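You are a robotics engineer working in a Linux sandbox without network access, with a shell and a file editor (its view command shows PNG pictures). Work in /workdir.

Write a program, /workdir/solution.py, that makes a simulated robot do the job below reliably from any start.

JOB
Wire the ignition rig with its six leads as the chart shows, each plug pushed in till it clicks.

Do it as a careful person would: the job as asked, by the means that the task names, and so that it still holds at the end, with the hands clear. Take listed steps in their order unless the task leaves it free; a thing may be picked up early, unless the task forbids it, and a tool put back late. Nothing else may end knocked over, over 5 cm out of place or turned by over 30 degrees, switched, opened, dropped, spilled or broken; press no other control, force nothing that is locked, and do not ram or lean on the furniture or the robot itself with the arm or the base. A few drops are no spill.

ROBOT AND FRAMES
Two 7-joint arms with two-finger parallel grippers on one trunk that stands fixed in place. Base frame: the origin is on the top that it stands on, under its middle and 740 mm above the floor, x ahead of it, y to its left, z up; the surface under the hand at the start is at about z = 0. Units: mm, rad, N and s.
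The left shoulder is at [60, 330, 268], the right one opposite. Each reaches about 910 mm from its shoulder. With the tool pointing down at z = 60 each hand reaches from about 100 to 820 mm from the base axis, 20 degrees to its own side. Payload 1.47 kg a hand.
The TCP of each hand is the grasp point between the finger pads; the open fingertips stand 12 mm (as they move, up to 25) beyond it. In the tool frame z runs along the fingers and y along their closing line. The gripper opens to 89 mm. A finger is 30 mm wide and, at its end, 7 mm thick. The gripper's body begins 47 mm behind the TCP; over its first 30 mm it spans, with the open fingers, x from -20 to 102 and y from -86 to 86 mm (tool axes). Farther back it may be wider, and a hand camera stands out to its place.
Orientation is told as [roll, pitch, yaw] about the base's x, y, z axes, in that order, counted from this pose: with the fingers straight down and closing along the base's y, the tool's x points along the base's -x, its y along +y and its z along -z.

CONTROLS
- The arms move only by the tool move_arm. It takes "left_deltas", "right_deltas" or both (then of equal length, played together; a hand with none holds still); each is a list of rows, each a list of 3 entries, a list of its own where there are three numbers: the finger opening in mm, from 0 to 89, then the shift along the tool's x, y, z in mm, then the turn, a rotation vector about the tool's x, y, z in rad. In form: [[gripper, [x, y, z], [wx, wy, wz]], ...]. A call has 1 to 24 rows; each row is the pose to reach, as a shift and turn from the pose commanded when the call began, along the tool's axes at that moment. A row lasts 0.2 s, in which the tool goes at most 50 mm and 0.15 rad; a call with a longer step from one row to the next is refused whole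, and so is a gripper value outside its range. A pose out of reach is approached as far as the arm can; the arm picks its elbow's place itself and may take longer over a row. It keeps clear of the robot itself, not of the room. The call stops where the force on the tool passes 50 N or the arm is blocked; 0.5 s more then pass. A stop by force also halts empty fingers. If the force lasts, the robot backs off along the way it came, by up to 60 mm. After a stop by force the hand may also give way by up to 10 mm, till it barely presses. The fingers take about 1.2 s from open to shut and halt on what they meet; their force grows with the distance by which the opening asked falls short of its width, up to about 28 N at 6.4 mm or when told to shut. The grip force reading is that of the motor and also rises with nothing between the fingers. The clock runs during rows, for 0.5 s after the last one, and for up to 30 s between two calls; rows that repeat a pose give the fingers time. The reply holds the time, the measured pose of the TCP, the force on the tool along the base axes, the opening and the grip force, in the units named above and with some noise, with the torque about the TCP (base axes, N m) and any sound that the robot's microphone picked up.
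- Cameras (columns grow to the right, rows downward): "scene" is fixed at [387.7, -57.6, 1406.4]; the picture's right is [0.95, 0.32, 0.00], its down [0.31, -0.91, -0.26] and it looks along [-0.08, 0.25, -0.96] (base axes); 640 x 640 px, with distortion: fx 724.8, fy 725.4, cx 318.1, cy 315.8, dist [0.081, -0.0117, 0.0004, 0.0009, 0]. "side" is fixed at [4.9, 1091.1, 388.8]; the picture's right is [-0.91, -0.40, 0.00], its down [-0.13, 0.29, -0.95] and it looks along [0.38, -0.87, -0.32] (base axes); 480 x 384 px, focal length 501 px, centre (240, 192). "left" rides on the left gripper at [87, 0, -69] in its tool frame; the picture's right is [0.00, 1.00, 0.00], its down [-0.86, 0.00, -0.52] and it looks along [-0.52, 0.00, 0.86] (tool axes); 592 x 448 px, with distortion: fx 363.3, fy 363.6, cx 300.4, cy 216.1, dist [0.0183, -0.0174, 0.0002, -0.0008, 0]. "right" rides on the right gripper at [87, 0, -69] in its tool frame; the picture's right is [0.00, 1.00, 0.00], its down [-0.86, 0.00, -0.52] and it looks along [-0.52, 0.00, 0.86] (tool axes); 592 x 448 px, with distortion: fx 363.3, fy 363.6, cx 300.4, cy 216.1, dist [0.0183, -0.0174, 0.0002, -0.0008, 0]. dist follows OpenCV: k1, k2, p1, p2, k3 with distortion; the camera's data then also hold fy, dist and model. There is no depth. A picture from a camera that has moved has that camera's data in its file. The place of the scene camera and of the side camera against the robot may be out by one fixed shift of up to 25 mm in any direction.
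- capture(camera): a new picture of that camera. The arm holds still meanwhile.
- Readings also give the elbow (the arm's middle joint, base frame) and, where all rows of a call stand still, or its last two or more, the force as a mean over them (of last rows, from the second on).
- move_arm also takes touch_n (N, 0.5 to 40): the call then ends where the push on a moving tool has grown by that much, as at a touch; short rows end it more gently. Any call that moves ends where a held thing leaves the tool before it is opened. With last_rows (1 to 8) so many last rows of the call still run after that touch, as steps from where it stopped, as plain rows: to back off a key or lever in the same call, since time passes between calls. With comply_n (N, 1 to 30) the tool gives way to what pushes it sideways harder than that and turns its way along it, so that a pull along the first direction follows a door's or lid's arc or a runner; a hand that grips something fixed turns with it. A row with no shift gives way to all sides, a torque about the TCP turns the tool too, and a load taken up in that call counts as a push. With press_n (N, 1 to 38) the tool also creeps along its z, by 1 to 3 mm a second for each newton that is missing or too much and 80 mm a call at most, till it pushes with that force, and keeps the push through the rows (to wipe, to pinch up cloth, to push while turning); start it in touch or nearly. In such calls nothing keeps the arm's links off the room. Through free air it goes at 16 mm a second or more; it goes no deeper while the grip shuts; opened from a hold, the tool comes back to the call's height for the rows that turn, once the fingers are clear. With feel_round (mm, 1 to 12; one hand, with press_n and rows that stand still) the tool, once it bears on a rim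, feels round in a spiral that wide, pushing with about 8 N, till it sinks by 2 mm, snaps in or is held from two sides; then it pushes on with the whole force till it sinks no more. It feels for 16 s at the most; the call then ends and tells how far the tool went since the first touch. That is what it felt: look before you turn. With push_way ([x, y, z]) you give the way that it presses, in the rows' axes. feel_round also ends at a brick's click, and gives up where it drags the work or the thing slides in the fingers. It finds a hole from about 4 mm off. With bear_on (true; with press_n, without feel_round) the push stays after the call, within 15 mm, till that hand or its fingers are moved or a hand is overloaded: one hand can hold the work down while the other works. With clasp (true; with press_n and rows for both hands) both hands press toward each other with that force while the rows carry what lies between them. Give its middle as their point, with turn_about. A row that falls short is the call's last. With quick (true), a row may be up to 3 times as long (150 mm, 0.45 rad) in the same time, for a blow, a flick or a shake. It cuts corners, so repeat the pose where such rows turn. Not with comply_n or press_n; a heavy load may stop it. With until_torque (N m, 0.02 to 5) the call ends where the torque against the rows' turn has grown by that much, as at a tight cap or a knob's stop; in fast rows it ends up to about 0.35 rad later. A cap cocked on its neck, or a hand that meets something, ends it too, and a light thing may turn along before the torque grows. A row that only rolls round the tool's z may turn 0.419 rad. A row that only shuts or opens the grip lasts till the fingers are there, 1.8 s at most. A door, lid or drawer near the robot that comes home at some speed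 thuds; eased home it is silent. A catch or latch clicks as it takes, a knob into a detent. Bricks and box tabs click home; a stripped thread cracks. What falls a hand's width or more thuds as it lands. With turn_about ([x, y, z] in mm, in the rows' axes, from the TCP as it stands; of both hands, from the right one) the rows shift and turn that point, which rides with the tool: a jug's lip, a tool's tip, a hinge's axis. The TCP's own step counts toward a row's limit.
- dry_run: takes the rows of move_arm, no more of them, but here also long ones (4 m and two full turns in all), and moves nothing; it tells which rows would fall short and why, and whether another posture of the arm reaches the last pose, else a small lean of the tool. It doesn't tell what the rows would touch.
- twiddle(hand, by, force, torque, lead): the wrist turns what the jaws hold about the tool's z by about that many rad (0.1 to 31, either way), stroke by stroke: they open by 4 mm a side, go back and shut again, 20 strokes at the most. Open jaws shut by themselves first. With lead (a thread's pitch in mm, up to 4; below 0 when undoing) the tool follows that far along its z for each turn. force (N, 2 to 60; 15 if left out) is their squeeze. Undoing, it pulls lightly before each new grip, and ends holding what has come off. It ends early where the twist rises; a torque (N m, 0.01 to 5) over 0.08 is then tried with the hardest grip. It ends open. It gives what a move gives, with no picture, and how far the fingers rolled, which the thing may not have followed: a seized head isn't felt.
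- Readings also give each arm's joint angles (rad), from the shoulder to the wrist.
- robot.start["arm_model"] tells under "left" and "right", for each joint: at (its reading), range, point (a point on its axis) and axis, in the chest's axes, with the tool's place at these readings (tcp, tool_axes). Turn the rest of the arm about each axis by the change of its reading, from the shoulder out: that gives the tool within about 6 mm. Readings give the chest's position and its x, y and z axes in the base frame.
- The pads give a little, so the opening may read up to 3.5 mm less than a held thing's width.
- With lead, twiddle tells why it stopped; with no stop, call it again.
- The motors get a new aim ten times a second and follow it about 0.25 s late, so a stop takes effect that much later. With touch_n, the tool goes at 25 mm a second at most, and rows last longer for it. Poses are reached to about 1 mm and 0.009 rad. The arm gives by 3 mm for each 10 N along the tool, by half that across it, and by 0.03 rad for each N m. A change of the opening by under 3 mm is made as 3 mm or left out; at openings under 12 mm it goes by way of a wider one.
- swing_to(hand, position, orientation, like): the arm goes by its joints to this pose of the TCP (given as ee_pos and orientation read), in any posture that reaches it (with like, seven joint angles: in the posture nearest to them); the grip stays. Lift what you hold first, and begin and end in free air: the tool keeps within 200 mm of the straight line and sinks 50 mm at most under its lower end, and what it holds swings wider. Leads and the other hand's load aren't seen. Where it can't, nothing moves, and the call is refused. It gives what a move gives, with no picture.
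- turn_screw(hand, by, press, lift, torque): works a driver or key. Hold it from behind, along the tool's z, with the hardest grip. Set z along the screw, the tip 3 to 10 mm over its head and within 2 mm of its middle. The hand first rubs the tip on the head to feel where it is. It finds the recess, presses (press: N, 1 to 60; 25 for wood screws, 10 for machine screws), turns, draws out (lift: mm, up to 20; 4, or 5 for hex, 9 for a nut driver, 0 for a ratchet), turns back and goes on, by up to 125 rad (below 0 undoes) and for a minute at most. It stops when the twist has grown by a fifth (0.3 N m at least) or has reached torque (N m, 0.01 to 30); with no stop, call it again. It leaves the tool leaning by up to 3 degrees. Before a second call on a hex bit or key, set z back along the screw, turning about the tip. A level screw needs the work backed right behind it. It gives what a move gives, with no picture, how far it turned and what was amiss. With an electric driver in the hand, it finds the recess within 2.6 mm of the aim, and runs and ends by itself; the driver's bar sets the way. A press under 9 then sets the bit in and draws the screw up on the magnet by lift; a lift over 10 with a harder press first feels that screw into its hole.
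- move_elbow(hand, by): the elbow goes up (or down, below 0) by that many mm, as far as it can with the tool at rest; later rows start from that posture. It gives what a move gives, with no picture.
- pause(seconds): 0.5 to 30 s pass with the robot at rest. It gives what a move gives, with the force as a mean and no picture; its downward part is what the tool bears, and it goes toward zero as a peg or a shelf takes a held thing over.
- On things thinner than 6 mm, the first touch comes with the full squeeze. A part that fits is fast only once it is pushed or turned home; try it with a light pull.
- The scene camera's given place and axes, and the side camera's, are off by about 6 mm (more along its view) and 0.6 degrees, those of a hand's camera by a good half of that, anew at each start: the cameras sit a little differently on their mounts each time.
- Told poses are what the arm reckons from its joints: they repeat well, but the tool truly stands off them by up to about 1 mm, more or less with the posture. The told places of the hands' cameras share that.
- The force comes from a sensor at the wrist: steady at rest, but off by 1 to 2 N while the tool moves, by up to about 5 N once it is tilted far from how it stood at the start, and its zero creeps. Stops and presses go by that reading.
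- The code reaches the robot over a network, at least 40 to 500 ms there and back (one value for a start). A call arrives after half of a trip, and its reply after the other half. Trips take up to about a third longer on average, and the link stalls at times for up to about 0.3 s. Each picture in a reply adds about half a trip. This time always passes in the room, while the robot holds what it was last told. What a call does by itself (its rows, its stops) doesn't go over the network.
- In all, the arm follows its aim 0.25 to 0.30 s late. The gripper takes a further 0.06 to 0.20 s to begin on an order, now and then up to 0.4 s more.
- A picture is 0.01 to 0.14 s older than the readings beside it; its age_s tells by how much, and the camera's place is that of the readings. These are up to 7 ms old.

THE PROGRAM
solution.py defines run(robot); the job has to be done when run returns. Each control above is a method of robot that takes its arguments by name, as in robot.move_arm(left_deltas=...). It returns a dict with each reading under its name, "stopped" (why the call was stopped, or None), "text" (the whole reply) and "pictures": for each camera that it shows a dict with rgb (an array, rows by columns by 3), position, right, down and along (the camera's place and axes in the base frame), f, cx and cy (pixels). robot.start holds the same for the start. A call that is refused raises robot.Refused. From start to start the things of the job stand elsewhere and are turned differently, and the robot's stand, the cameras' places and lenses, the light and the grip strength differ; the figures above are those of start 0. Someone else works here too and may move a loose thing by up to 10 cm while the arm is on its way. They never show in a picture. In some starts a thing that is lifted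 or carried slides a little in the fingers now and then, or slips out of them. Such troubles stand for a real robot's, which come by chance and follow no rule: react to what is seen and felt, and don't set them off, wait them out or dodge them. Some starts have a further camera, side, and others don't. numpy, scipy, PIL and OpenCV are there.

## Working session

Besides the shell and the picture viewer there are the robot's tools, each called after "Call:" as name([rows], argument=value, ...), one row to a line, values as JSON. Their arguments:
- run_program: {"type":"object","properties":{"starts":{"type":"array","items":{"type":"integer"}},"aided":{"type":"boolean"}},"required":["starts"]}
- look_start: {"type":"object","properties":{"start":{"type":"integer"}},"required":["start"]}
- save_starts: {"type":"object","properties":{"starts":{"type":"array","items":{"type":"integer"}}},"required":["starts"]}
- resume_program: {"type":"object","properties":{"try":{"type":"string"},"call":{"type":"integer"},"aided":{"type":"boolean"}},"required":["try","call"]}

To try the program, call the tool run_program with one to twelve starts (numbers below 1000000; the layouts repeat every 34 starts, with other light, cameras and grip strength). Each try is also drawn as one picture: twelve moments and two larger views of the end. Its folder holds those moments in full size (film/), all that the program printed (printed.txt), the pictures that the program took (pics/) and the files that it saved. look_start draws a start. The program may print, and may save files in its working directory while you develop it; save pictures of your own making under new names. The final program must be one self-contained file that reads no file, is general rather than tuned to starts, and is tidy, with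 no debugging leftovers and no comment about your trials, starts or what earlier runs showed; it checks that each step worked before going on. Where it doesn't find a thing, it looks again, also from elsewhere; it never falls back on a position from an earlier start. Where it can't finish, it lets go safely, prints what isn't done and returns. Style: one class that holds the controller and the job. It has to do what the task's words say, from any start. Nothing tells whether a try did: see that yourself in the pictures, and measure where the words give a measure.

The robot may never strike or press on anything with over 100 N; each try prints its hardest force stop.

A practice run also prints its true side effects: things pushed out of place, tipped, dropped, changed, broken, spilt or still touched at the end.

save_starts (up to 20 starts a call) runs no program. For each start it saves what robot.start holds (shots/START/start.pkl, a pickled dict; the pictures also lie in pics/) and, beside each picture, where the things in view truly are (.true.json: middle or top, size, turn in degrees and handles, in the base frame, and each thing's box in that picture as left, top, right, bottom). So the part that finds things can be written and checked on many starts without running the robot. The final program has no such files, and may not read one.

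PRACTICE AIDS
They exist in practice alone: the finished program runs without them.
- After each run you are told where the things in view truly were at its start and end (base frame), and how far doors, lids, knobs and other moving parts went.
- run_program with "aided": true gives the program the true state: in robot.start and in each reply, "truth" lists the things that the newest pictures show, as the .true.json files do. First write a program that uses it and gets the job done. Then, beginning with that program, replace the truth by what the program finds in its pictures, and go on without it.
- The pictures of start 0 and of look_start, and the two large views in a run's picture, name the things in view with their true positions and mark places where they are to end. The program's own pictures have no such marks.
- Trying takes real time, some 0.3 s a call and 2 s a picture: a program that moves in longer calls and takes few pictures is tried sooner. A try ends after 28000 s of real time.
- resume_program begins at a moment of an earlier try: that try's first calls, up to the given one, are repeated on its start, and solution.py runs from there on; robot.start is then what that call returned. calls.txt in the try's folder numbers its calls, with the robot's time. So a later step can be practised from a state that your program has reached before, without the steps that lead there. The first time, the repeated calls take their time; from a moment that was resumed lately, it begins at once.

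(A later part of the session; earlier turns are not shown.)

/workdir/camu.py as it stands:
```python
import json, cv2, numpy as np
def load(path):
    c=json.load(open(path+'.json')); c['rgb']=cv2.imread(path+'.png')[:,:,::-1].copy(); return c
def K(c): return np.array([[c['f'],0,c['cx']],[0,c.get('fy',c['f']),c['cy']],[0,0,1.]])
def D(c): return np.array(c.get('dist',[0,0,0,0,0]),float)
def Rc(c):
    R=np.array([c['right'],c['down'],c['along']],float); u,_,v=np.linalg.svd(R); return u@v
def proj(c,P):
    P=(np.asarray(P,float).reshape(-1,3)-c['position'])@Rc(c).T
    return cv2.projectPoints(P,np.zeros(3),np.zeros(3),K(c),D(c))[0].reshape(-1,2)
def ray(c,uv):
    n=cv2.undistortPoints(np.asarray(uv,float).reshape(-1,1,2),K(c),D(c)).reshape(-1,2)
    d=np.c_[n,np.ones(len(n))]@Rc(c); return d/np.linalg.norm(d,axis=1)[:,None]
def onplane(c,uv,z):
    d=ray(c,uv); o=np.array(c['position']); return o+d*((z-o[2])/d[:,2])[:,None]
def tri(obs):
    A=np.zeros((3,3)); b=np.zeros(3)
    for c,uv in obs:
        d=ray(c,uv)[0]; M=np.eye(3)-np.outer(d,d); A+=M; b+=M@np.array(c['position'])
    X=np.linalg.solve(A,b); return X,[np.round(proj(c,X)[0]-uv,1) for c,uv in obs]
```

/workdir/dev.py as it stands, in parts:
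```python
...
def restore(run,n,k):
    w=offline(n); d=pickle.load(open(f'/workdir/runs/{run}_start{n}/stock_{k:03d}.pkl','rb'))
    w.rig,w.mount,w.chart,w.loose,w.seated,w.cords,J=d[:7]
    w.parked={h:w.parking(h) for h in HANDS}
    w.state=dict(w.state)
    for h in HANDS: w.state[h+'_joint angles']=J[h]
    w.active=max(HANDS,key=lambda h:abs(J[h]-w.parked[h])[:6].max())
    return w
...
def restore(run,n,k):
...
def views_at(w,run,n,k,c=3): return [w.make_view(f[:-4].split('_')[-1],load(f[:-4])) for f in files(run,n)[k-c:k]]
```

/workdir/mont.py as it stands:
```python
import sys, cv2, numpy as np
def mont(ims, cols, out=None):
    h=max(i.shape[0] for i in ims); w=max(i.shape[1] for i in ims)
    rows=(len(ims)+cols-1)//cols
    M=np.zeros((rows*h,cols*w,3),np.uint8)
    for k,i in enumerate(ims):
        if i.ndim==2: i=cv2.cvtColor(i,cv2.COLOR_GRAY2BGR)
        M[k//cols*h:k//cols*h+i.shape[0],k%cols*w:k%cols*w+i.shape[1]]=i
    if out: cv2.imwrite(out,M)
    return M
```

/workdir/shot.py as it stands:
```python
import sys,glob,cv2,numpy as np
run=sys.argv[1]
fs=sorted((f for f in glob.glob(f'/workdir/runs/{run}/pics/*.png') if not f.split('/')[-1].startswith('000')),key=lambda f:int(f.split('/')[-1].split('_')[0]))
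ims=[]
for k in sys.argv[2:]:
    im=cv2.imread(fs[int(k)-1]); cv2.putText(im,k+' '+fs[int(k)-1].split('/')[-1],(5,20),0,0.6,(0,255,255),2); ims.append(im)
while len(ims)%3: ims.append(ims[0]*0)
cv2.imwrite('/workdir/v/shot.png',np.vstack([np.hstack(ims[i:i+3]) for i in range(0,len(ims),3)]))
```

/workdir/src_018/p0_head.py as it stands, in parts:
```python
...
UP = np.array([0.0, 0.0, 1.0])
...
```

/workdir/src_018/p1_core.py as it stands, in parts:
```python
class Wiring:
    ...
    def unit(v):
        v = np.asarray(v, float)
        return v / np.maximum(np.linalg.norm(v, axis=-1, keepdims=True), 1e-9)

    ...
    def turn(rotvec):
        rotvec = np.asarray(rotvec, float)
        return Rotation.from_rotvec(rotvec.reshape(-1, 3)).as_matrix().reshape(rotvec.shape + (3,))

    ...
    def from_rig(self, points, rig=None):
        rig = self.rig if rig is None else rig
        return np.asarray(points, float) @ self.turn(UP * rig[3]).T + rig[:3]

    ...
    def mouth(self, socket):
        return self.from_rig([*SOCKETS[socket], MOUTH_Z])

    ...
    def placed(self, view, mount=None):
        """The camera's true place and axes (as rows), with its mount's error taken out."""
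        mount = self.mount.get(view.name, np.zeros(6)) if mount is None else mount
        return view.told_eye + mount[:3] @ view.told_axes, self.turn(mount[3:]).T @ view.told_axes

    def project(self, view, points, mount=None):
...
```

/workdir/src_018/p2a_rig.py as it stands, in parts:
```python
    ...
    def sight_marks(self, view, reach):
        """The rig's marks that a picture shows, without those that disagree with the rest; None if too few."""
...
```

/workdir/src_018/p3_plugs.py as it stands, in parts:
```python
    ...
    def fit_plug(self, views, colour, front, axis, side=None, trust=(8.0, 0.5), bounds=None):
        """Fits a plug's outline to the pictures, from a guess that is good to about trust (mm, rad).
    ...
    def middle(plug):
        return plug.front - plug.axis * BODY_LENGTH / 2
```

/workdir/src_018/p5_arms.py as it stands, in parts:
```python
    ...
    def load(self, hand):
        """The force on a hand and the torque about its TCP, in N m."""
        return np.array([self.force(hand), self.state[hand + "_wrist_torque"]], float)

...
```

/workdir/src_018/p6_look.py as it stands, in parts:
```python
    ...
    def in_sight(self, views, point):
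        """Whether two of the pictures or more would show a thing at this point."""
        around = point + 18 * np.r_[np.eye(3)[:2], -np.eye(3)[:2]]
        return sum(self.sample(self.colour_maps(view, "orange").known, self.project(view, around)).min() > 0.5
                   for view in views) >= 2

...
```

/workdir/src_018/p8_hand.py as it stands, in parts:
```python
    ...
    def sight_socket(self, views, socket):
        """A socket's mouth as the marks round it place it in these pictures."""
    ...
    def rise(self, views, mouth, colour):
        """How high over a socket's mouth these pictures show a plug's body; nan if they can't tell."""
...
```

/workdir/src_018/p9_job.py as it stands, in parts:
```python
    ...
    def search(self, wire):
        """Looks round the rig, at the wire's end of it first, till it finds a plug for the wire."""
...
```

```bash
cd /workdir; cat > t_ins2.py <<'EOF'
from dev import *
data=pickle.load(open('v/ins_019.pkl','rb')); out=[]
def true_up(w,view):
    seen=w.sight_marks(view,4)
    if seen is None or len(seen.places)<3: return 0
    places=w.from_rig(seen.places); mount=w.mount[view.name]
    def misses(x): return np.r_[(w.project(view,places,mount+x)-seen.pixels).ravel()/0.3, x/np.repeat([1.2,0.004],3)]
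    x=least_squares(misses,np.zeros(6),loss='cauchy',x_scale=np.repeat([1,0.004],3)).x
    eye,axes=w.placed(view,mount+x)
    view.told_axes=w.turn(mount[3:])@axes; view.told_eye=eye-mount[:3]@view.told_axes
    return len(places)
for n,k,s in data[int(sys.argv[1])::2]:
    w=restore('019',n,k); w.note=lambda *a:None
    V=views_at(w,'019',n,s)
    res={}
    for sock,p in w.seated.items():
        if w.in_sight(V,w.middle(p)): res[sock]=[w.rise(V,w.sight_socket(V,sock),p.colour)]
    cnt=[true_up(w,v) for v in V]
    V=[v for v,c in zip(V,cnt) if c]
    for sock in res:
        p=w.seated[sock]; mouth=w.mouth(sock)
        views=[view for view in V if w.unit(w.placed(view)[0]-mouth)[2]<0.85]
        if not views: res[sock]+=[np.nan,0,0,0]; continue
        fits=[w.fit_plug(views,p.colour,mouth+h*UP,-UP,trust=(4,0.02),bounds=lambda f,a:3*(f-mouth)[:2]) for h in (0,3,7,12)]
        fit=max(fits,key=lambda f:f.support-0.01*abs(f.front-mouth)[2])
        res[sock]+=[fit.front[2]-mouth[2],fit.support,fit.views,fits[0].support]
    out.append((n,k,s,cnt,res))
pickle.dump(out,open(f'v/ins2_{sys.argv[1]}.pkl','wb'))
EOF
export OMP_NUM_THREADS=1 OPENBLAS_NUM_THREADS=1; time (python t_ins2.py 0 & python t_ins2.py 1; wait); cat > t_ins3.py <<'EOF'
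import pickle,numpy as np,collections
np.set_printoptions(precision=1,suppress=True,linewidth=200)
D=pickle.load(open('v/ins2_0.pkl','rb'))+pickle.load(open('v/ins2_1.pkl','rb'))
G=collections.defaultdict(lambda:collections.defaultdict(list))
for n,k,s,cnt,res in sorted(D,key=lambda d:d[:3]):
    for sock,r in res.items(): G[n,k][sock].append(r)
old=[];new=[]
for key,g in G.items():
    s=''
    for sock,rs in g.items():
        rs=np.array(rs,float); a=rs[:,0][~np.isnan(rs[:,0])]; b=rs[rs[:,2]>0.55,1]
        old+=list(a); new+=list(b)
        if len(b) and b.max()>1.0: s+=' %s %s(%s)'%(sock,b,rs[rs[:,2]>0.55,3].astype(int))
    print(key,s)
for a in (old,new): print(len(a),np.mean(a),np.std(a),np.percentile(a,[5,50,90,95,99]))
EOF
python t_ins3.py
```

```text
(68, 178)  B [1.1 1.3 1.3]([3 2 3]) battery [ 2.5  1.9 -1.2  1.2]([1 2 1 3]) C [1.6 1.3 2. ]([2 3 2]) switch [1.1 1.2 1.7]([2 3 1])
(70, 261)  A [2.  1.  0.8 1. ]([1 2 2 3])
(73, 160)  A [0.8 1.8]([1 3])
(73, 193)  A [0.8 1.4 0.6]([1 3 3]) C [0.1 0.6 1.1]([2 3 2])
(80, 141)  A [0.4 0.4 1. ]([1 2 3])
(81, 190)  1 [1.1]([1]) 4 [1.2]([3]) switch [0.7 0.6 1.2 0.7]([2 1 3 2])
(82, 162)  A [1.  1.3 1. ]([1 3 3]) battery [ 2.1 -0.7  0.5]([1 1 3])
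(85, 145)  A [1.2 0.  0.2 0.2]([1 2 2 3]) battery [1.6 1.3 1.8 1.6]([1 2 2 3]) C [1.4 1.2 1. ]([2 3 3]) 4 [1.6]([1]) switch [1.3 1.3 1. ]([2 3 2])
(85, 172)  battery [1.7 1.7]([2 3]) C [1.4 1.  0.9]([3 3 3]) switch [1.1 1.  1.3 1. ]([3 1 3 2])
(85, 199)  C [1.3 1.1 0.9]([3 3 3]) switch [1.4 1.3 1.2 1.1]([3 1 3 2]) battery [0.7 1.2]([2 3])
(85, 226)  C [1.5 1.  1. ]([3 3 3]) switch [0.7 0.7 1.1 1. ]([3 1 3 2]) battery [0.5 1.3]([2 3])
(91, 184)  B [1.3 1.5 1.3]([3 2 3])
(92, 157) 
(93, 232)  B [1. 1.]([3 3]) 1 [1.1]([3]) battery [-0.1 -0.1  0.5  1.2]([1 2 2 3]) 3V [1.2 0.8]([3 3])
(96, 182)  B [1.6 1.1]([3 3]) A [2.5 1.7 1.6 1.8]([1 2 2 3]) battery [2.8 0.3 0.9]([2 2 3])
(96, 209)  B [1.  1.2 1.3]([1 1 3]) 2 [1.1]([1]) 3V [1.4 0.5]([1 3])
(100, 280)  B [0.9 1.2 0.8]([3 2 3]) A [0.9 1.1 1.4]([1 2 3]) switch [-0.1  0.1  1. ]([2 3 1])
393 0.602834269447847 0.823980536325002 [-0.3  0.4  1.7  2.1  3. ]
394 0.5040162161505675 0.5631203279169603 [-0.2  0.4  1.3  1.6  2. ]
real	0m53.709s
user	1m43.383s
sys	0m0.423s
```

```bash
cd /workdir; cat t_press.py | head -30; grep -a -n -E "RESULT|AGAIN|RAKE|lane|LANE|probe|press|rise|shoulder|heard|in hand|width|SLID|socket" runs/019_start81/printed.txt | sed -n 1,150p | sed 's/ \+/ /g' | cut -c1-130
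```

```text
import sys,re
run=sys.argv[1]; only=sys.argv[2]
for n in [int(a) for a in sys.argv[3:]]:
    out=[]; cur=''; head=''; bad=False; hand=''
    for l in open(f'runs/{run}_start{n}/printed.txt'):
        m=re.search(r' plan (\w+) (\w+) .* to (\S+) slant (-?\d+) lean (-?\d+)',l)
        if m: head=f'{n} t={l.split()[0]} {m[1]} {m[2]} to {m[3]} s{m[4]} lean {m[5]}'; out=[]; cur=''; bad=False; so=m[3]
        m=re.search(r'in hand \[(.*?)\] (\S+) \[(.*?)\] \[(.*?)\] (\S+) (\S+) pic (\d+)',l)
        if m: hand='m(%s) p%s'%(' '.join('%.1f'%float(x) for x in m[1].split()),m[7])
        m=re.search(r'probe (\(.*?\)) depth (\S+)',l)
        if m: cur+=(hand if not cur else '')+' P%s d%s'%(m[1].replace(' ',''),m[2])
        m=re.search(r'press (\S+) \[(.*?)\] \[(.*?)\] \[(.*?)\]',l)
        if m: f=[float(x) for x in m[2].split()]; cur+=' %s:%.0f'%(m[1],f[2])
        m=re.search(r'rise \[(.*?)\] (\S+) \d+ pic (\d+)',l)
        if m and cur: cur+=' RISE %s(%s,p%s)'%(m[1].split()[2],m[2],m[3]); bad=True
        if 'shoulder at' in l: cur+=' SH'
        if 'heard' in l and cur: cur+=' '+l.split()[-1].upper()
        if 'SLID' in l: cur+=' SLID '
        if 'AGAIN' in l: out.append(cur+' AGAIN'); cur=''; bad=True
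        if 'RESULT' in l and 'None' not in l:
            out.append(cur+' '+l.split()[3]); bad|='False' in l
            if only=='all' or (only=='bad' and bad) or so in only.split(','): print(head); print(*['    '+o for o in out],sep='\n')
24: 44.4 width 12.8 27.8
25: 53.5 in hand [ 0.31 1.6 -0.05] 0.56 [ 0.7 1.78 -0.05] [ 2. -0.] 0.57 12.8 pic 13
26: 53.5 lane [-11. -14.] [37. 47.]
27: 57.3 in hand [ 0.24 1.53 -0.2 ] 0.56 [ 0.61 1.77 -0.21] [ 3. -0.] 0.57 12.8 pic 14
28: 64.7 in hand [ 0.22 1.35 -0.02] 0.60 [ 0.68 1.57 -0.06] [3. 0.] 0.63 12.8 pic 15
29: 64.7 socket [-0.14 0.28 -0.05] 3
30: 69.7 probe (0, 0) depth 11.2 [-3.6 0.25 0.97]
31: 69.7 press 3.8 [-0.8 0.6 3.6] [ 82. -77.] [0. 0.]
32: 71.1 press 3.3 [-0.9 1.5 6.4] [ 17. -22.] [ 1.6 -1.5]
33: 72.5 press 3.1 [-1.5 1.4 10.3] [ 47. -54.] [ 2. -2.]
34: 74.0 press 2.9 [-1.3 1.9 14. ] [-32. 103.] [ 2.9 -3.1]
35: 75.4 press 2.9 [-2.3 2.2 14.1] [-4. -2.] [ 2.3 -1.4]
36: 76.8 press 2.2 [-2.6 2.1 16.7] [ 15. -22.] [ 2.2 -1.4]
37: 78.2 press 2.1 [-1.9 2.4 19.3] [-21. -18.] [ 2.5 -1.8]
38: 79.6 press 1.9 [-2.2 1.6 21.6] [-22. 56.] [ 2.1 -2.2]
39: 80.5 AGAIN False
40: 82.4 RAKE [array([-11., -14., 2.]), array([37., 47., 2.])] 2
41: 93.7 in hand [0.17 1.51 0.04] 0.58 [0.43 1.89 0.12] [3. 0.] 0.60 12.8 pic 17
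42: 93.7 socket [-0.14 0.26 -0.06] 4
43: 98.8 probe (0, 0) depth 11.4 [-5.2 0.59 1.5 ]
44: 98.8 press 3.6 [-1.4 0.8 5.2] [ -9. -32.] [0. 0.]
45: 100.2 press 3.0 [-0.7 1.1 7.1] [ -0. -64.] [-0.2 -0.6]
46: 101.6 press 2.5 [-1.4 1.5 9.1] [ 35. -55.] [-0.2 -1.9]
47: 103.0 press 2.2 [-1.7 1.6 13.3] [-18. 10.] [ 0.5 -3. ]
48: 104.4 press 2.2 [-2.6 2. 16.4] [-40. 49.] [ 0.1 -2.8]
49: 105.8 press 1.5 [-2.1 1.5 14.7] [-34. -38.] [-0.6 -1.9]
50: 107.3 press -0.5 [-0.2 0.5 12.9] [79. 79.] [-1.3 -2.6]
51: 108.1 AGAIN False
52: 110.1 RAKE [array([-16., -8., 2.]), array([53., 27., 4.])] 0
53: 120.1 in hand [ 0.15 1.42 -0.62] 0.57 [ 0.79 1.71 -0.66] [ 3. -0.] 0.58 12.8 pic 19
54: 120.1 socket [-0.13 0.26 -0.01] 5
55: 125.2 probe (0, 0) depth 11.1 [-4.4 -1.33 0.22]
56: 125.2 press 3.9 [0.9 1. 4.4] [-36. -1.] [0. 0.]
57: 126.6 press 3.3 [0.8 0.8 6.1] [ 8. 16.] [-0.7 -0. ]
58: 128.0 press 2.7 [-2.1 1.6 9.3] [-12. -7.] [-0.6 0.3]
59: 129.4 press 2.2 [-1.7 0.8 11.1] [ -4. -45.] [-0.8 0.2]
60: 130.9 press 1.5 [-2.9 1.4 14. ] [-39. 0.] [-0.9 -0.7]
61: 132.3 press 1.2 [-2.9 1. 15. ] [ 11. -18.] [-1.7 -0.7]
62: 133.7 heard snap
63: 133.7 press -2.5 [0.6 0.3 9.9] [52. -1.] [-1.5 -1.1]
64: 134.5 RESULT B True 12.8
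82: 175.2 width 13.2 27.6
83: 184.1 in hand [ 0.91 -0.37 0.18] 0.68 [ 0.94 -1.4 0.17] [-1. 0.] 0.68 12.8 pic 26
84: 184.1 lane [ 12. -14.] [-40. 45.]
85: 187.9 in hand [ 0.69 -0.11 -0.01] 0.73 [ 0.67 -0.41 -0.02] [0. 0.] 0.73 12.8 pic 27
86: 195.2 in hand [ 0.42 -0.39 0.06] 0.64 [ 0.4 -1.42 0.07] [-1. 0.] 0.64 12.8 pic 28
87: 195.2 socket [0.99 0.47 0.73] 17
89: 199.9 probe (0, 0) depth 8.4 [-0.5 -0.01 0.3 ]
90: 199.9 press 6.6 [0.3 0. 0.5] [ 2. 33.] [0. 0.]
91: 201.3 press 6.6 [0.4 0.2 3.1] [-25. 58.] [0. 0.7]
92: 202.8 press 6.6 [-0.9 1.3 7.9] [-105. 17.] [-0.5 1.8]
93: 204.2 press 6.5 [-2.5 1.5 10.6] [-92. -36.] [-2.2 2.2]
94: 205.6 press 6.0 [-1.3 0.1 14.4] [16. -9.] [-3.9 1.5]
95: 207.0 press 5.8 [-1.3 -0.1 16.9] [ 2. 24.] [-3.6 1.3]
96: 208.5 press 5.0 [-1.8 0.4 19.2] [-9. -8.] [-3.5 1.8]
97: 209.9 press 3.8 [-1.1 -0.4 18.9] [ 6. -26.] [-3.7 1.6]
98: 211.3 press 1.8 [-1.3 0.1 18.8] [-47. -6.] [-3.6 1.1]
99: 212.8 press 0.4 [-1.2 -0.5 19.3] [129. -39.] [-4. 1.]
100: 214.2 heard snap
101: 214.2 press -3.1 [ 0.8 0.1 10. ] [-77. 40.] [-2.3 0.2]
102: 215.0 RESULT 1 True 12.8
118: 253.7 width 12.8 28.2
119: 264.9 in hand [-0.02 0.85 -0.2 ] 0.64 [ 0.19 1.08 -0.26] [ 3. -0.] 0.65 13.2 pic 35
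120: 264.9 lane [ -5. -17.] [15. 58.]
121: 268.7 in hand [-0.02 0.05 -0.45] 0.47 [ 0.25 1.22 -0.48] [ 3. -0.] 0.52 13.2 pic 36
122: 276.1 in hand [-0.01 0.81 -0.32] 0.64 [ 0.26 1.07 -0.34] [ 3. -0.] 0.63 13.2 pic 37
123: 276.1 socket [ 0.92 0.48 -0.11] 4
125: 280.9 probe (0, 0) depth 8.2 [ 2.6 -0.55 0.71]
126: 280.9 press 6.8 [ 0.8 -0.4 -2.6] [18. 12.] [0. 0.]
127: 282.3 press 6.9 [-0.8 0.2 2.9] [26. 29.] [0.4 0.2]
128: 283.8 press 5.3 [-1.1 0.3 3.5] [-16. 7.] [0.9 0.8]
129: 285.2 press 5.1 [-1.7 0.4 4.3] [ 30. -25.] [0.6 1. ]
130: 286.6 press 4.2 [-2.9 0.4 8. ] [-1. -0.] [1.2 0.5]
131: 288.0 press 3.8 [-3.7 0.4 9.9] [ 22. -26.] [1.2 0.5]
132: 289.4 press 3.3 [-2.8 0.8 11.7] [61. 4.] [ 1.6 -0.1]
133: 290.9 press 3.0 [-2.8 0.7 14.6] [-2. 19.] [2.8 0. ]
134: 292.5 press 3.0 [-3.4 1.5 17.2] [ 1. 23.] [2.8 0.4]
135: 293.9 press 2.6 [-4.8 1.9 20.6] [-51. -51.] [2.8 0.9]
136: 294.7 AGAIN False
137: 296.6 RAKE [array([ -5., -17., 2.]), array([15., 58., 2.])] 4
138: 309.0 in hand [-0.11 1.54 0.01] 0.61 [ 0.07 2.15 -0.03] [5. 0.] 0.62 12.8 pic 39
139: 309.0 socket [ 0.92 0.48 -0.11] 4
141: 313.7 probe (0, 0) depth 6.7 [-2.2 -0.3 -0.57]
142: 313.7 press 8.3 [-0.5 -0.4 2.2] [87. 19.] [0. 0.]
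143: 315.1 press 8.0 [ 0.1 -0.1 3.2] [-36. 8.] [1.7 0.4]
144: 316.6 press 5.5 [-0.3 -0.7 3.1] [58. 20.] [1. 0.6]
145: 318.0 press 5.1 [-1.3 -0.2 5.8] [ 83. -53.] [2.1 1. ]
146: 319.4 press 5.2 [-2.2 0.6 9.1] [-51. 36.] [ 3.8 -0.1]
147: 320.8 press 5.1 [-3.5 0.7 12.5] [-108. -35.] [2.8 0.6]
148: 322.2 press 4.6 [-1.9 -0.1 11.6] [20. 5.] [ 1.1 -0.1]
149: 323.6 press 4.2 [-2.3 0. 13.8] [17. 28.] [1.5 0. ]
150: 325.1 press 3.9 [-3.3 1.5 17.2] [-66. -53.] [1.8 0.6]
151: 326.5 press 3.0 [-1.8 -0.3 15.6] [79. 16.] [ 0.5 -0.5]
152: 327.9 press 2.5 [-1.8 0.8 15.1] [-54. 51.] [ 2.1 -0.2]
153: 329.3 press 2.8 [-3.3 0.4 17. ] [-17. -44.] [1. 0.8]
154: 330.7 press 1.1 [-1.8 0.5 16. ] [-76. -8.] [ 0.7 -0. ]
155: 332.2 press 0.9 [-0.9 -0.4 16.2] [50. 65.] [-0.9 -0.2]
156: 333.6 press 0.8 [ 0.4 -0.3 16.1] [77. 45.] [0.2 1.1]
157: 335.0 press 0.4 [-3. 0.6 18.9] [-126. -169.] [1.7 2. ]
158: 336.4 press 0.4 [-1.8 -0.2 17.6] [89. 10.] [-0. 0.3]
159: 337.9 press 0.2 [-2. 0.2 19.5] [15. 43.] [1.7 0.5]
160: 339.3 press 0.2 [-3.4 0.8 23.5] [-33. -57.] [2. 1.4]
161: 340.1 AGAIN False
162: 342.1 RAKE [array([-11., -14., 2.]), array([38., 46., 2.])] 4
163: 354.5 in hand [-0.16 0.94 -0.04] 0.65 [ 0.06 1.29 -0.07] [3. 0.] 0.63 12.8 pic 41
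164: 354.5 socket [ 0.92 0.48 -0.11] 4
166: 359.2 probe (0, 0) depth 8.3 [2.9 0.14 0.33]
167: 359.2 press 6.7 [ 0.3 0.2 -2.9] [-94. -20.] [0. 0.]
168: 360.6 press 6.3 [-1.4 0.2 1.8] [-35. -29.] [-1.7 -0.4]
169: 362.0 press 5.9 [ 0.2 -1.2 2.5] [-30. -40.] [-2.4 -1. ]
170: 363.5 press 5.1 [-0.8 0.3 5.4] [-77. 8.] [-3. -1.8]
171: 364.9 press 4.8 [-0.8 0.1 7.6] [-19. 1.] [-4. -1.6]
172: 366.3 press 4.8 [-2.5 0.4 12.3] [-50. -39.] [-4. -1.6]
173: 367.7 press 4.7 [-2.9 0.6 14.7] [-22. -3.] [-4. -2.4]
174: 369.1 press 4.6 [-3.9 1.2 16.9] [-48. -19.] [-4. -2.4]
175: 370.6 press 4.3 [-3.7 0.7 20.7] [21. -9.] [-4. -2.8]
176: 371.4 AGAIN False
177: 373.4 RAKE [array([11., 14., 2.]), array([-38., -46., 2.])] 3
178: 385.1 in hand [-0.21 0.88 0.13] 0.63 [0.02 1.25 0.14] [4. 0.] 0.64 12.8 pic 43
179: 385.1 socket [ 1.05 0.65 -0.18] 5
180: 390.2 probe (0, 0) depth 10.1 [-4.5 0.35 -1.26]
181: 390.2 press 4.9 [-1.3 0.1 4.5] [18. 56.] [0. 0.]
182: 391.6 press 4.5 [-2.2 0.4 7.6] [-5. 16.] [0.4 1.1]
183: 393.0 press 4.3 [-2.5 1. 9.7] [20. 18.] [0.3 1.4]
184: 394.5 press 4.0 [-3.9 0.6 12.7] [20. -2.] [0.7 1.8]
185: 395.9 press 3.2 [-2.6 0.4 14.5] [-13. 39.] [1.1 1.8]
186: 397.3 press 3.1 [-3.9 1.1 19.3] [-32. 4.] [0.8 2.6]
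187: 398.7 press 3.1 [-5.2 1.3 20.7] [ 27. -79.] [0.2 2.6]
188: 399.5 AGAIN False
189: 401.5 RAKE [array([ 12., -14., 2.]), array([-39., 46., 2.])] 3
190: 413.3 in hand [-0.06 1.19 -0.08] 0.62 [ 0.42 1.48 -0.05] [4. 0.] 0.62 12.8 pic 45
191: 413.3 socket [ 1.05 0.65 -0.18] 5
192: 418.3 probe (0, 0) depth 10.3 [-4.7 1.33 -1.57]
193: 418.3 press 4.7 [-1.8 1. 4.7] [-95. -4.] [0. 0.]
194: 419.8 press 4.1 [-2.6 0.3 7.1] [-32. -25.] [-1.7 -0.1]
195: 421.2 press 3.9 [-1.3 1.5 8.6] [-29. 39.] [-2.4 -0.6]
196: 422.6 press 3.1 [-3. 0.9 11.5] [60. -1.] [-2.9 0.2]
197: 424.0 press 2.5 [-2.3 0.3 13.5] [-4. 28.] [-1.7 0.2]
198: 425.5 heard snap
199: 425.5 press -1.7 [-0.9 0.4 8. ] [-23. -44.] [-1.8 0.7]
200: 426.3 RESULT A True 12.8
217: 480.4 width 3.2 27.7
218: 488.6 RESULT None True 3.2
238: 529.7 width 13.2 28.0
239: 540.1 in hand [ 0.23 -0.22 -0.47] 0.72 [ 0.1 -2.24 -0.48] [-4. -1.] 0.74 13.2 pic 56
240: 540.1 lane [17. -6.] [-56. 21.]
241: 544.0 in hand [ 0.15 -0.08 -0.49] 0.76 [ 0.13 -0.73 -0.5 ] [-2. -1.] 0.80 13.2 pic 57
242: 551.5 in hand [ 0.19 -0.11 -0.37] 0.66 [ 0.13 -1.38 -0.4 ] [-2. -1.] 0.69 12.8 pic 58
243: 551.5 socket [-0.14 -0.12 -0.07] 15
245: 554.7 probe (0, 0) depth 0.6 [-1.4 -0.55 -0.18]
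```

```bash
cd /workdir; cat > t_jam.py <<'EOF'
import sys,re,glob,pickle,numpy as np
np.set_printoptions(precision=1,suppress=True,linewidth=200)
def attempts(run):
    out=[]
    for d in sorted(glob.glob(f'runs/{run}_start*')):
        cur=None; k=0
        for l in open(d+'/printed.txt',errors='replace'):
            m=re.search(r' plan (\w+) (\w+) .* to (\S+) slant (-?\d+) lean (-?\d+)',l)
            if m: head=dict(n=int(d.split('start')[1]),t=float(l.split()[0]),colour=m[2],sock=m[3],slant=int(m[4]),lean=int(m[5])); k=0; cur=None
            m=re.search(r'in hand \[(.*?)\] (\S+) \[(.*?)\] \[(.*?)\] (\S+) (\S+) pic (\d+)',l)
            if m: hand=dict(miss=np.array(m[1].split(),float),slide=np.array(m[3].split(),float),tilt=np.array(m[4].split(),float),sup=float(m[5]),width=float(m[6]),pic=int(m[7]))
            if ' probe ' in l:
                if cur is None:
                    cur=dict(head,**hand,k=k,frame=pickle.load(open(d+'/hand_%03d.pkl'%hand['pic'],'rb'))[2],probes=[],snap=False,sh=False)
                cur['steps']=[]; cur['probes'].append(float(re.search(r'depth (\S+)',l)[1]))
            if 'shoulder at' in l and cur: cur['sh']=True
            m=re.search(r'press (\S+) \[(.*?)\] \[(.*?)\] \[(.*?)\]',l)
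            if m and cur and not cur['sh']: cur['steps'].append(np.r_[float(m[1]),np.array(m[2].split(),float),np.array(m[3].split(),float),np.array(m[4].split(),float)])
            if 'heard snap' in l and cur: cur['snap']=True
            if cur and ('AGAIN' in l or 'RESULT' in l):
                cur['ok']='RESULT' in l and 'True' in l; cur['steps']=np.array(cur['steps']); out.append(cur); cur=None; k+=1
    return out
if __name__=='__main__':
    A=[a for r in sys.argv[1:] for a in attempts(r)]
    print(len(A))
    for col in (['orange'],['red','blue']):
      for sl in (35,45,55,-45,-55,-65,-75):
        B=[a for a in A if a['slant']==sl and a['colour'] in col and len(a['steps'])]
        if not B: continue
        F=np.array([np.r_[s[1:4]@a['frame'][:,1:],s[3],np.r_[s[4:6],0]@a['frame'][:,1:],np.r_[s[6:8],0]@a['frame'][:,1:]] for a in B for s in a['steps'] if s[3]>11])
        f=[a for a in B if a['k']==0]
        if len(F): print(col[0],sl,'first ok %d/%d'%(sum(a['ok'] for a in f),len(f)),'later %d/%d'%(sum(a['ok'] for a in B if a['k']),len(B)-len(f)),'F top,side,z, T top,side, turned',F.mean(0),F.std(0))
    X=np.array([np.r_[a['tilt'],np.r_[a['steps'][-2,6:8],0]@a['frame'][:,1:],a['ok'],a['slant']] for a in A if a['colour']=='orange' and len(a['steps'])>2])
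    for lo,hi in ((-20,-4.5),(-4.5,-2.5),(-2.5,-0.5),(-0.5,0.5),(0.5,2.5),(2.5,4.5),(4.5,20)):
        for sg in (1,-1):
            m=(X[:,0]>lo)&(X[:,0]<hi)&(X[:,5]*sg>0)
            if m.any(): print('tilt',lo,hi,'slant',sg,m.sum(),'turned about side %.1f +- %.1f'%(X[m,3].mean(),X[m,3].std()),'ok %.2f'%X[m,4].mean())
EOF
python t_jam.py 019; python t_press.py 019 bad 68 96 93 92| cut -c1-220
```

```text
214
orange 35 first ok 44/52 later 8/16 F top,side,z, T top,side, turned [-0.8  0.5 14.8  1.7 13.3 -0.2  0.2] [ 1.3  2.1  2.6 37.2 43.4  1.6  1.9]
orange 45 first ok 14/20 later 5/16 F top,side,z, T top,side, turned [-0.1  0.  15.3 -5.   5.1 -0.3 -0.3] [ 1.2  2.2  2.7 53.3 73.3  1.7  1.9]
orange 55 first ok 8/9 later 1/1 F top,side,z, T top,side, turned [ 0.3 -0.  15.   0.9  1.3  0.3 -0.7] [ 0.9  1.5  2.5 28.3 46.   0.9  2.1]
orange -55 first ok 6/7 later 1/1 F top,side,z, T top,side, turned [ 0.5 -0.6 14.2 -2.8  7.8 -0.8 -0.2] [ 1.4  2.   2.5 24.3 26.   1.5  1.3]
orange -65 first ok 14/17 later 3/8 F top,side,z, T top,side, turned [ 0.8 -0.3 15.3 -1.4 -0.6  0.4  0.2] [ 0.9  2.4  2.9 32.7 42.1  1.1  2. ]
orange -75 first ok 2/2 later 0/0 F top,side,z, T top,side, turned [ 1.3 -1.2 13.6 -1.1  1.7  0.1  1.6] [ 0.7  2.5  1.2 11.4 27.7  0.7  1.1]
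red 35 first ok 29/33 later 4/5 F top,side,z, T top,side, turned [ -0.2  -1.2  14.  -15.1   5.9   0.    0. ] [ 1.6  1.7  2.5 36.7 50.   0.   0. ]
red 45 first ok 12/13 later 0/5 F top,side,z, T top,side, turned [ -0.6  -0.7  15.3 -18.7  65.6   0.    0. ] [ 1.   1.9  3.2 69.6 87.2  0.   0. ]
red 55 first ok 7/7 later 0/0 F top,side,z, T top,side, turned [ 0.3  0.  12.5  0.9 16.8  0.   0. ] [ 1.4  1.8  1.1 20.3 26.   0.   0. ]
tilt -20 -4.5 slant 1 8 turned about side 2.0 +- 2.3 ok 0.25
tilt -4.5 -2.5 slant 1 15 turned about side -0.0 +- 1.4 ok 0.73
tilt -4.5 -2.5 slant -1 1 turned about side 0.5 +- 0.0 ok 1.00
tilt -2.5 -0.5 slant 1 33 turned about side 0.7 +- 1.8 ok 0.85
tilt -2.5 -0.5 slant -1 1 turned about side -0.6 +- 0.0 ok 1.00
tilt -0.5 0.5 slant 1 21 turned about side 0.1 +- 1.9 ok 0.71
tilt -0.5 0.5 slant -1 3 turned about side 2.3 +- 0.6 ok 1.00
tilt 0.5 2.5 slant 1 28 turned about side -0.4 +- 1.8 ok 0.64
tilt 0.5 2.5 slant -1 18 turned about side 0.2 +- 1.4 ok 0.89
tilt 2.5 4.5 slant 1 7 turned about side -1.6 +- 2.1 ok 0.57
tilt 2.5 4.5 slant -1 11 turned about side -0.4 +- 2.0 ok 0.45
tilt 4.5 20 slant 1 2 turned about side -0.4 +- 0.2 ok 1.00
tilt 4.5 20 slant -1 1 turned about side 1.8 +- 0.0 ok 0.00
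68 t=388.1 left red to battery s45 lean -19
     False
68 t=428.5 left red to battery s45 lean -20
    m(-0.8 -0.1 -0.7) p75 P(0,0) d1.5 2.2:2 1.8:6 1.5:9 1.1:11 0.8:14 P(-2.2,0) d-0.2 P(2.2,0) d2.5 1.2:0 1.3:4 1.2:6 0.6:12 -0.0:14 6.3:14 5.8:18 5.0:20 RISE 3.71(0.66,p76) AGAIN
    m(-0.7 0.1 -0.6) p77 P(0,0) d1.7 2.0:2 1.7:6 1.5:10 0.8:12 P(-2.2,0) d1.8 1.9:2 1.8:4 1.5:9 1.3:13 P(2.2,0) d-0.0 P(0,2) d0.3 P(0,-2) d3.7 0.0:2 -0.2:6 6.1:6 6.0:9 5.9:13 5.3:17 5.2:19 3.7:20 RISE 5.69(0.42,p78) AGAI
     SLID  P(0,0) d3.1 0.6:-2 0.7:3 0.6:6 -0.4:9 5.9:9 5.5:11 4.8:14 3.3:14 3.2:19 3.2:22 RISE 1.63(0.48,p80) AGAIN
    m(0.0 -0.1 -0.1) p81 P(0,0) d3.0 0.7:-0 0.8:3 -0.1:8 6.2:8 6.0:9 5.3:13 5.0:15 3.1:14 3.0:20 3.1:23 RISE 1.93(0.53,p82) AGAIN
    m(0.2 -0.2 0.1) p83 P(0,0) d3.2 0.5:-1 0.5:3 0.2:5 -0.6:10 5.7:10 5.3:12 4.5:14 2.8:14 2.8:20 2.8:23 RISE 1.96(0.50,p84) AGAIN
    m(0.0 -0.0 -0.5) p85 P(0,0) d3.4 0.3:-1 0.3:3 0.2:6 -0.3:10 6.0:10 5.6:12 4.6:14 2.9:13 2.9:19 2.9:22 RISE 1.9(0.50,p86) AGAIN
     False
68 t=868.6 left orange to C s45 lean 0
    m(-0.4 0.1 -0.5) p120 P(0,0) d9.1 5.9:-0 5.9:3 5.8:9 5.6:13 5.2:16 4.9:18 4.4:22 RISE 3.38(0.67,p121) AGAIN
    m(-0.3 0.1 -0.3) p122 P(0,0) d8.6 6.4:1 6.4:4 5.9:9 5.2:12 4.5:15 SNAP 2.0:8 True
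68 t=1051.6 left orange to D s35 lean -0
    m(-0.1 0.1 0.3) p140 P(0,0) d5.8 9.2:-1 8.8:1 7.9:4 7.3:5 7.2:8 7.1:12 7.1:15 7.1:17 6.7:20 RISE 6.49(0.71,p141) AGAIN
    m(-0.5 0.0 -0.2) p142 P(0,0) d8.3 6.7:1 6.5:3 6.6:8 6.1:9 5.5:12 5.5:15 5.0:17 SNAP 1.0:10 True
96 t=142.5 left orange to 1 s45 lean 0
     SLID  P(0,0) d0.7 P(-2.2,0) d0.7 P(2.2,0) d0.7 P(0,2) d0.8 P(0,-2) d0.8 P(-4.4,0) d3.8 11.2:0 11.1:4 10.7:10 10.1:12 8.7:14 8.7:17 8.0:20 RISE 7.78(0.58,p31) AGAIN
    m(-0.5 -0.1 0.2) p32 P(0,0) d0.2 P(-2.2,0) d1.7 2.0:-0 1.4:2 0.3:4 -0.2:7 11.1:7 9.1:6 8.6:7 7.8:12 7.8:16 7.6:16 7.1:19 6.7:21 RISE 5.66(0.62,p33) AGAIN
    m(-0.6 -0.2 0.0) p34 P(0,0) d1.1 P(-2.2,0) d5.6 9.4:-2 9.5:4 8.8:5 7.7:8 7.7:10 7.7:17 7.6:16 6.8:20 5.9:20 SNAP 0.9:9 True
96 t=387.0 left orange to 2 s45 lean 0
    m(-0.1 0.1 -0.6) p52 P(0,0) d1.6 2.1:0 2.0:4 1.7:10 1.5:13 P(-2.2,0) d1.9 1.8:3 1.7:5 1.4:11 1.0:15 P(2.2,0) d2.4 1.3:2 1.2:5 0.6:9 0.2:14 11.5:14 10.7:15 9.7:15 9.4:14 8.1:16 6.1:14 4.0:12 1.1:8 -0.3:8 RISE 2.64(0.1
    m(0.2 -0.1 -0.0) p54 P(0,0) d12.7 2.3:2 1.9:5 0.7:6 -0.2:8 RISE 1.95(0.16,p55) AGAIN
    m(0.5 -0.3 0.2) p56 P(0,0) d12.2 2.8:2 2.1:5 1.0:7 0.1:9 -1.0:11 RISE 1.82(0.11,p57) AGAIN
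    m(-0.1 -0.1 -0.4) p58 P(0,0) d11.9 3.1:2 1.3:2 0.4:5 0.3:10 -0.3:14 RISE 2.72(0.14,p59) AGAIN
    m(-0.6 0.1 -0.1) p60 P(0,0) d12.3 2.7:1 1.0:2 -0.0:4 RISE 1.91(0.15,p61) AGAIN
    m(-0.3 0.0 0.0) p62 P(0,0) d11.9 3.1:2 2.0:2 0.6:5 0.4:7 0.1:11 -1.3:13 RISE 6.36(0.18,p63) AGAIN
     False
96 t=1043.6 right orange to D s35 lean -0
    m(-0.4 -0.1 -0.1) p138 P(0,0) d9.0 6.0:0 6.2:3 6.1:5 6.2:9 6.0:10 5.9:14 5.9:16 5.1:18 5.0:18 4.3:19 4.1:20 RISE 3.52(0.58,p139) AGAIN
    m(-0.2 -0.0 -0.2) p140 P(0,0) d9.4 5.6:0 5.7:2 5.8:6 5.8:8 5.1:10 4.9:12 4.3:15 3.9:14 SNAP 0.2:10 True
93 t=464.2 left orange to A s35 lean 0
    m(-0.1 0.1 -0.4) p80 P(0,0) d6.7 8.3:-3 8.6:2 7.8:3 7.0:4 6.8:5 6.2:9 5.8:10 5.1:12 5.0:14 3.4:13 3.2:16 2.6:18 2.5:20 SNAP 1.1:20 RISE 1.47(0.41,p81) AGAIN
    m(-0.5 -0.1 -0.5) p82 P(0,0) d6.6 8.4:-3 8.7:0 8.0:2 6.9:4 6.5:6 5.9:7 5.5:9 4.9:11 4.5:13 3.0:13 2.3:17 2.3:16 2.3:17 2.1:22 RISE 1.71(0.46,p83) AGAIN
    m(-0.2 0.0 -0.7) p84 P(0,0) d8.4 6.6:0 6.7:3 6.5:4 6.1:8 5.4:11 5.1:13 4.9:13 4.5:15 2.5:14 2.4:17 2.2:17 SNAP 2.0:19 RISE 1.88(0.43,p85) AGAIN
    m(-0.0 0.1 -0.7) p86 P(0,0) d9.0 6.0:-0 6.0:3 6.0:6 6.0:8 5.6:11 4.9:14 4.6:15 2.6:14 2.6:15 2.6:17 2.3:18 1.9:21 RISE 2.51(0.48,p87) AGAIN
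    m(-0.3 0.0 -0.4) p88 P(0,0) d6.4 8.6:-2 8.9:3 8.0:3 7.1:5 7.3:7 7.0:12 6.9:13 6.6:18 5.9:18 5.3:19 3.3:16 3.2:18 2.4:20 SNAP 2.1:22 RISE 2.28(0.52,p89) AGAIN
    m(-0.1 0.1 -0.6) p90 P(0,0) d6.5 8.5:-2 8.5:2 7.5:3 6.8:5 6.3:7 5.8:9 5.2:11 4.7:13 4.6:13 4.5:15 2.5:17 3.0:17 2.5:18 2.5:21 RISE 1.86(0.56,p91) SH 6.3:6 6.1:10 5.8:12 5.6:16 5.3:17 5.2:20 5.1:22 SNAP 4.0:23 RISE 1.
93 t=1065.6 right orange to 2 s35 lean 0
    m(1.0 0.1 0.3) p123 P(0,0) d1.8 1.9:0 1.8:4 0.4:4 -0.7:5 10.6:5 10.2:8 9.4:10 7.2:10 7.2:12 6.3:16 6.0:19 5.3:18 5.1:21 RISE 4.23(0.55,p124) AGAIN
    m(1.1 0.2 0.6) p125 P(0,0) d1.9 1.8:0 1.9:5 0.2:4 -1.2:5 10.1:5 9.8:7 7.1:4 7.0:9 6.9:14 6.0:13 5.9:14 5.6:18 5.2:22 RISE 4.1(0.53,p126) AGAIN
    m(1.0 0.3 1.0) p127 P(0,0) d2.0 1.7:1 1.6:5 -0.8:5 10.5:5 9.6:6 9.5:10 7.7:9 7.6:12 7.6:17 7.1:18 6.5:16 5.4:16 4.8:13 4.1:16 SNAP 0.4:9 True
93 t=1834.7 right orange to 3 s35 lean -0
    m(-0.2 -0.1 0.5) p203 P(0,0) d8.0 7.0:0 6.9:3 6.6:8 6.0:10 5.3:12 5.0:14 3.5:14 2.7:16 2.6:16 SNAP 2.5:16 RISE 1.64(0.51,p204) AGAIN
    m(0.2 -0.0 0.8) p205 P(0,0) d5.8 9.2:-3 9.3:2 8.5:2 7.6:5 7.1:9 6.9:13 5.8:11 5.5:13 4.8:16 2.4:13 SNAP 0.6:9 True
92 t=120.1 left orange to 1 s45 lean 0
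    m(0.5 0.1 -0.3) p24 P(0,0) d8.5 6.5:-0 6.6:3 6.4:8 5.8:10 5.0:12 4.3:16 2.9:14 2.4:18 2.1:19 SNAP 1.4:23 RISE 1.79(0.56,p25) AGAIN
    m(-0.2 0.1 -0.1) p26 P(0,0) d8.9 6.1:-0 6.3:3 6.2:8 6.1:11 6.1:14 5.9:20 5.5:22 RISE 5.29(0.46,p27) AGAIN
    m(-0.2 -0.1 0.2) p28 P(0,0) d6.7 8.3:-2 8.5:0 7.2:3 6.8:5 6.6:7 5.6:9 5.1:12 4.6:13 SNAP 0.4:7 True
92 t=608.0 left red to 3V s35 lean -0
    m(0.2 -0.1 0.4) p68 P(0,0) d1.7 2.0:1 1.7:5 1.3:7 -0.0:8 6.3:8 5.9:9 5.5:12 4.7:14 3.5:13 3.2:17 3.0:19 2.1:21 RISE 1.57(0.62,p69) AGAIN
    m(-0.3 -0.2 0.3) p70 P(0,0) d1.8 1.9:2 1.4:5 1.1:7 -0.1:8 6.2:8 5.8:10 5.1:12 4.7:14 2.9:13 2.6:17 2.6:19 2.4:21 RISE 1.95(0.63,p71) AGAIN
    m(-0.4 -0.2 0.4) p72 P(0,0) d2.1 1.6:1 1.3:5 1.1:8 -0.2:8 6.1:8 5.6:10 5.2:12 4.5:15 SNAP 0.7:8 True
92 t=756.4 left orange to C s-55 lean -0
    m(0.1 0.3 -0.6) p84 P(0,0) d9.5 5.5:0 5.4:3 5.3:7 5.6:10 4.9:13 4.6:18 4.6:20 AGAIN
    m(0.1 0.2 -0.7) p86 P(0,0) d7.1 7.9:-3 8.2:2 7.4:3 6.1:4 5.5:6 5.0:9 4.5:11 4.0:12 3.5:17 SNAP -0.4:8 True
92 t=1390.7 right blue to SW s35 lean -0
    m(0.2 -0.0 -0.1) p146 P(0,0) d2.1 1.6:2 1.6:5 1.2:6 1.1:8 -0.4:9 5.9:9 5.7:10 5.3:12 4.8:14 4.5:15 2.9:14 2.9:17 2.5:20 RISE 2.07(0.36,p147) AGAIN
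    m(-0.0 -0.1 -0.1) p148 P(0,0) d2.1 1.6:2 1.5:4 1.2:6 1.2:8 -0.4:10 5.9:10 5.7:11 5.3:12 4.8:14 4.5:15 SNAP 0.3:10 True
```

```bash
cd /workdir; python shot.py 019_start68 79 82 83 86 && cp v/shot.png v/a.png; python shot.py 019_start96 52 53 54 && cp v/shot.png v/b.png; python shot.py 019_start93 82 85 90 && cp v/shot.png v/c.png; python shot.py 019_start68 79 83 86 && cp v/shot.png v/a.png; python -c "
import cv2,numpy as np
cv2.imwrite('v/shot.png',np.vstack([cv2.imread(f'v/{k}.png') for k in 'abc']))"
```

```text
(no output)
```

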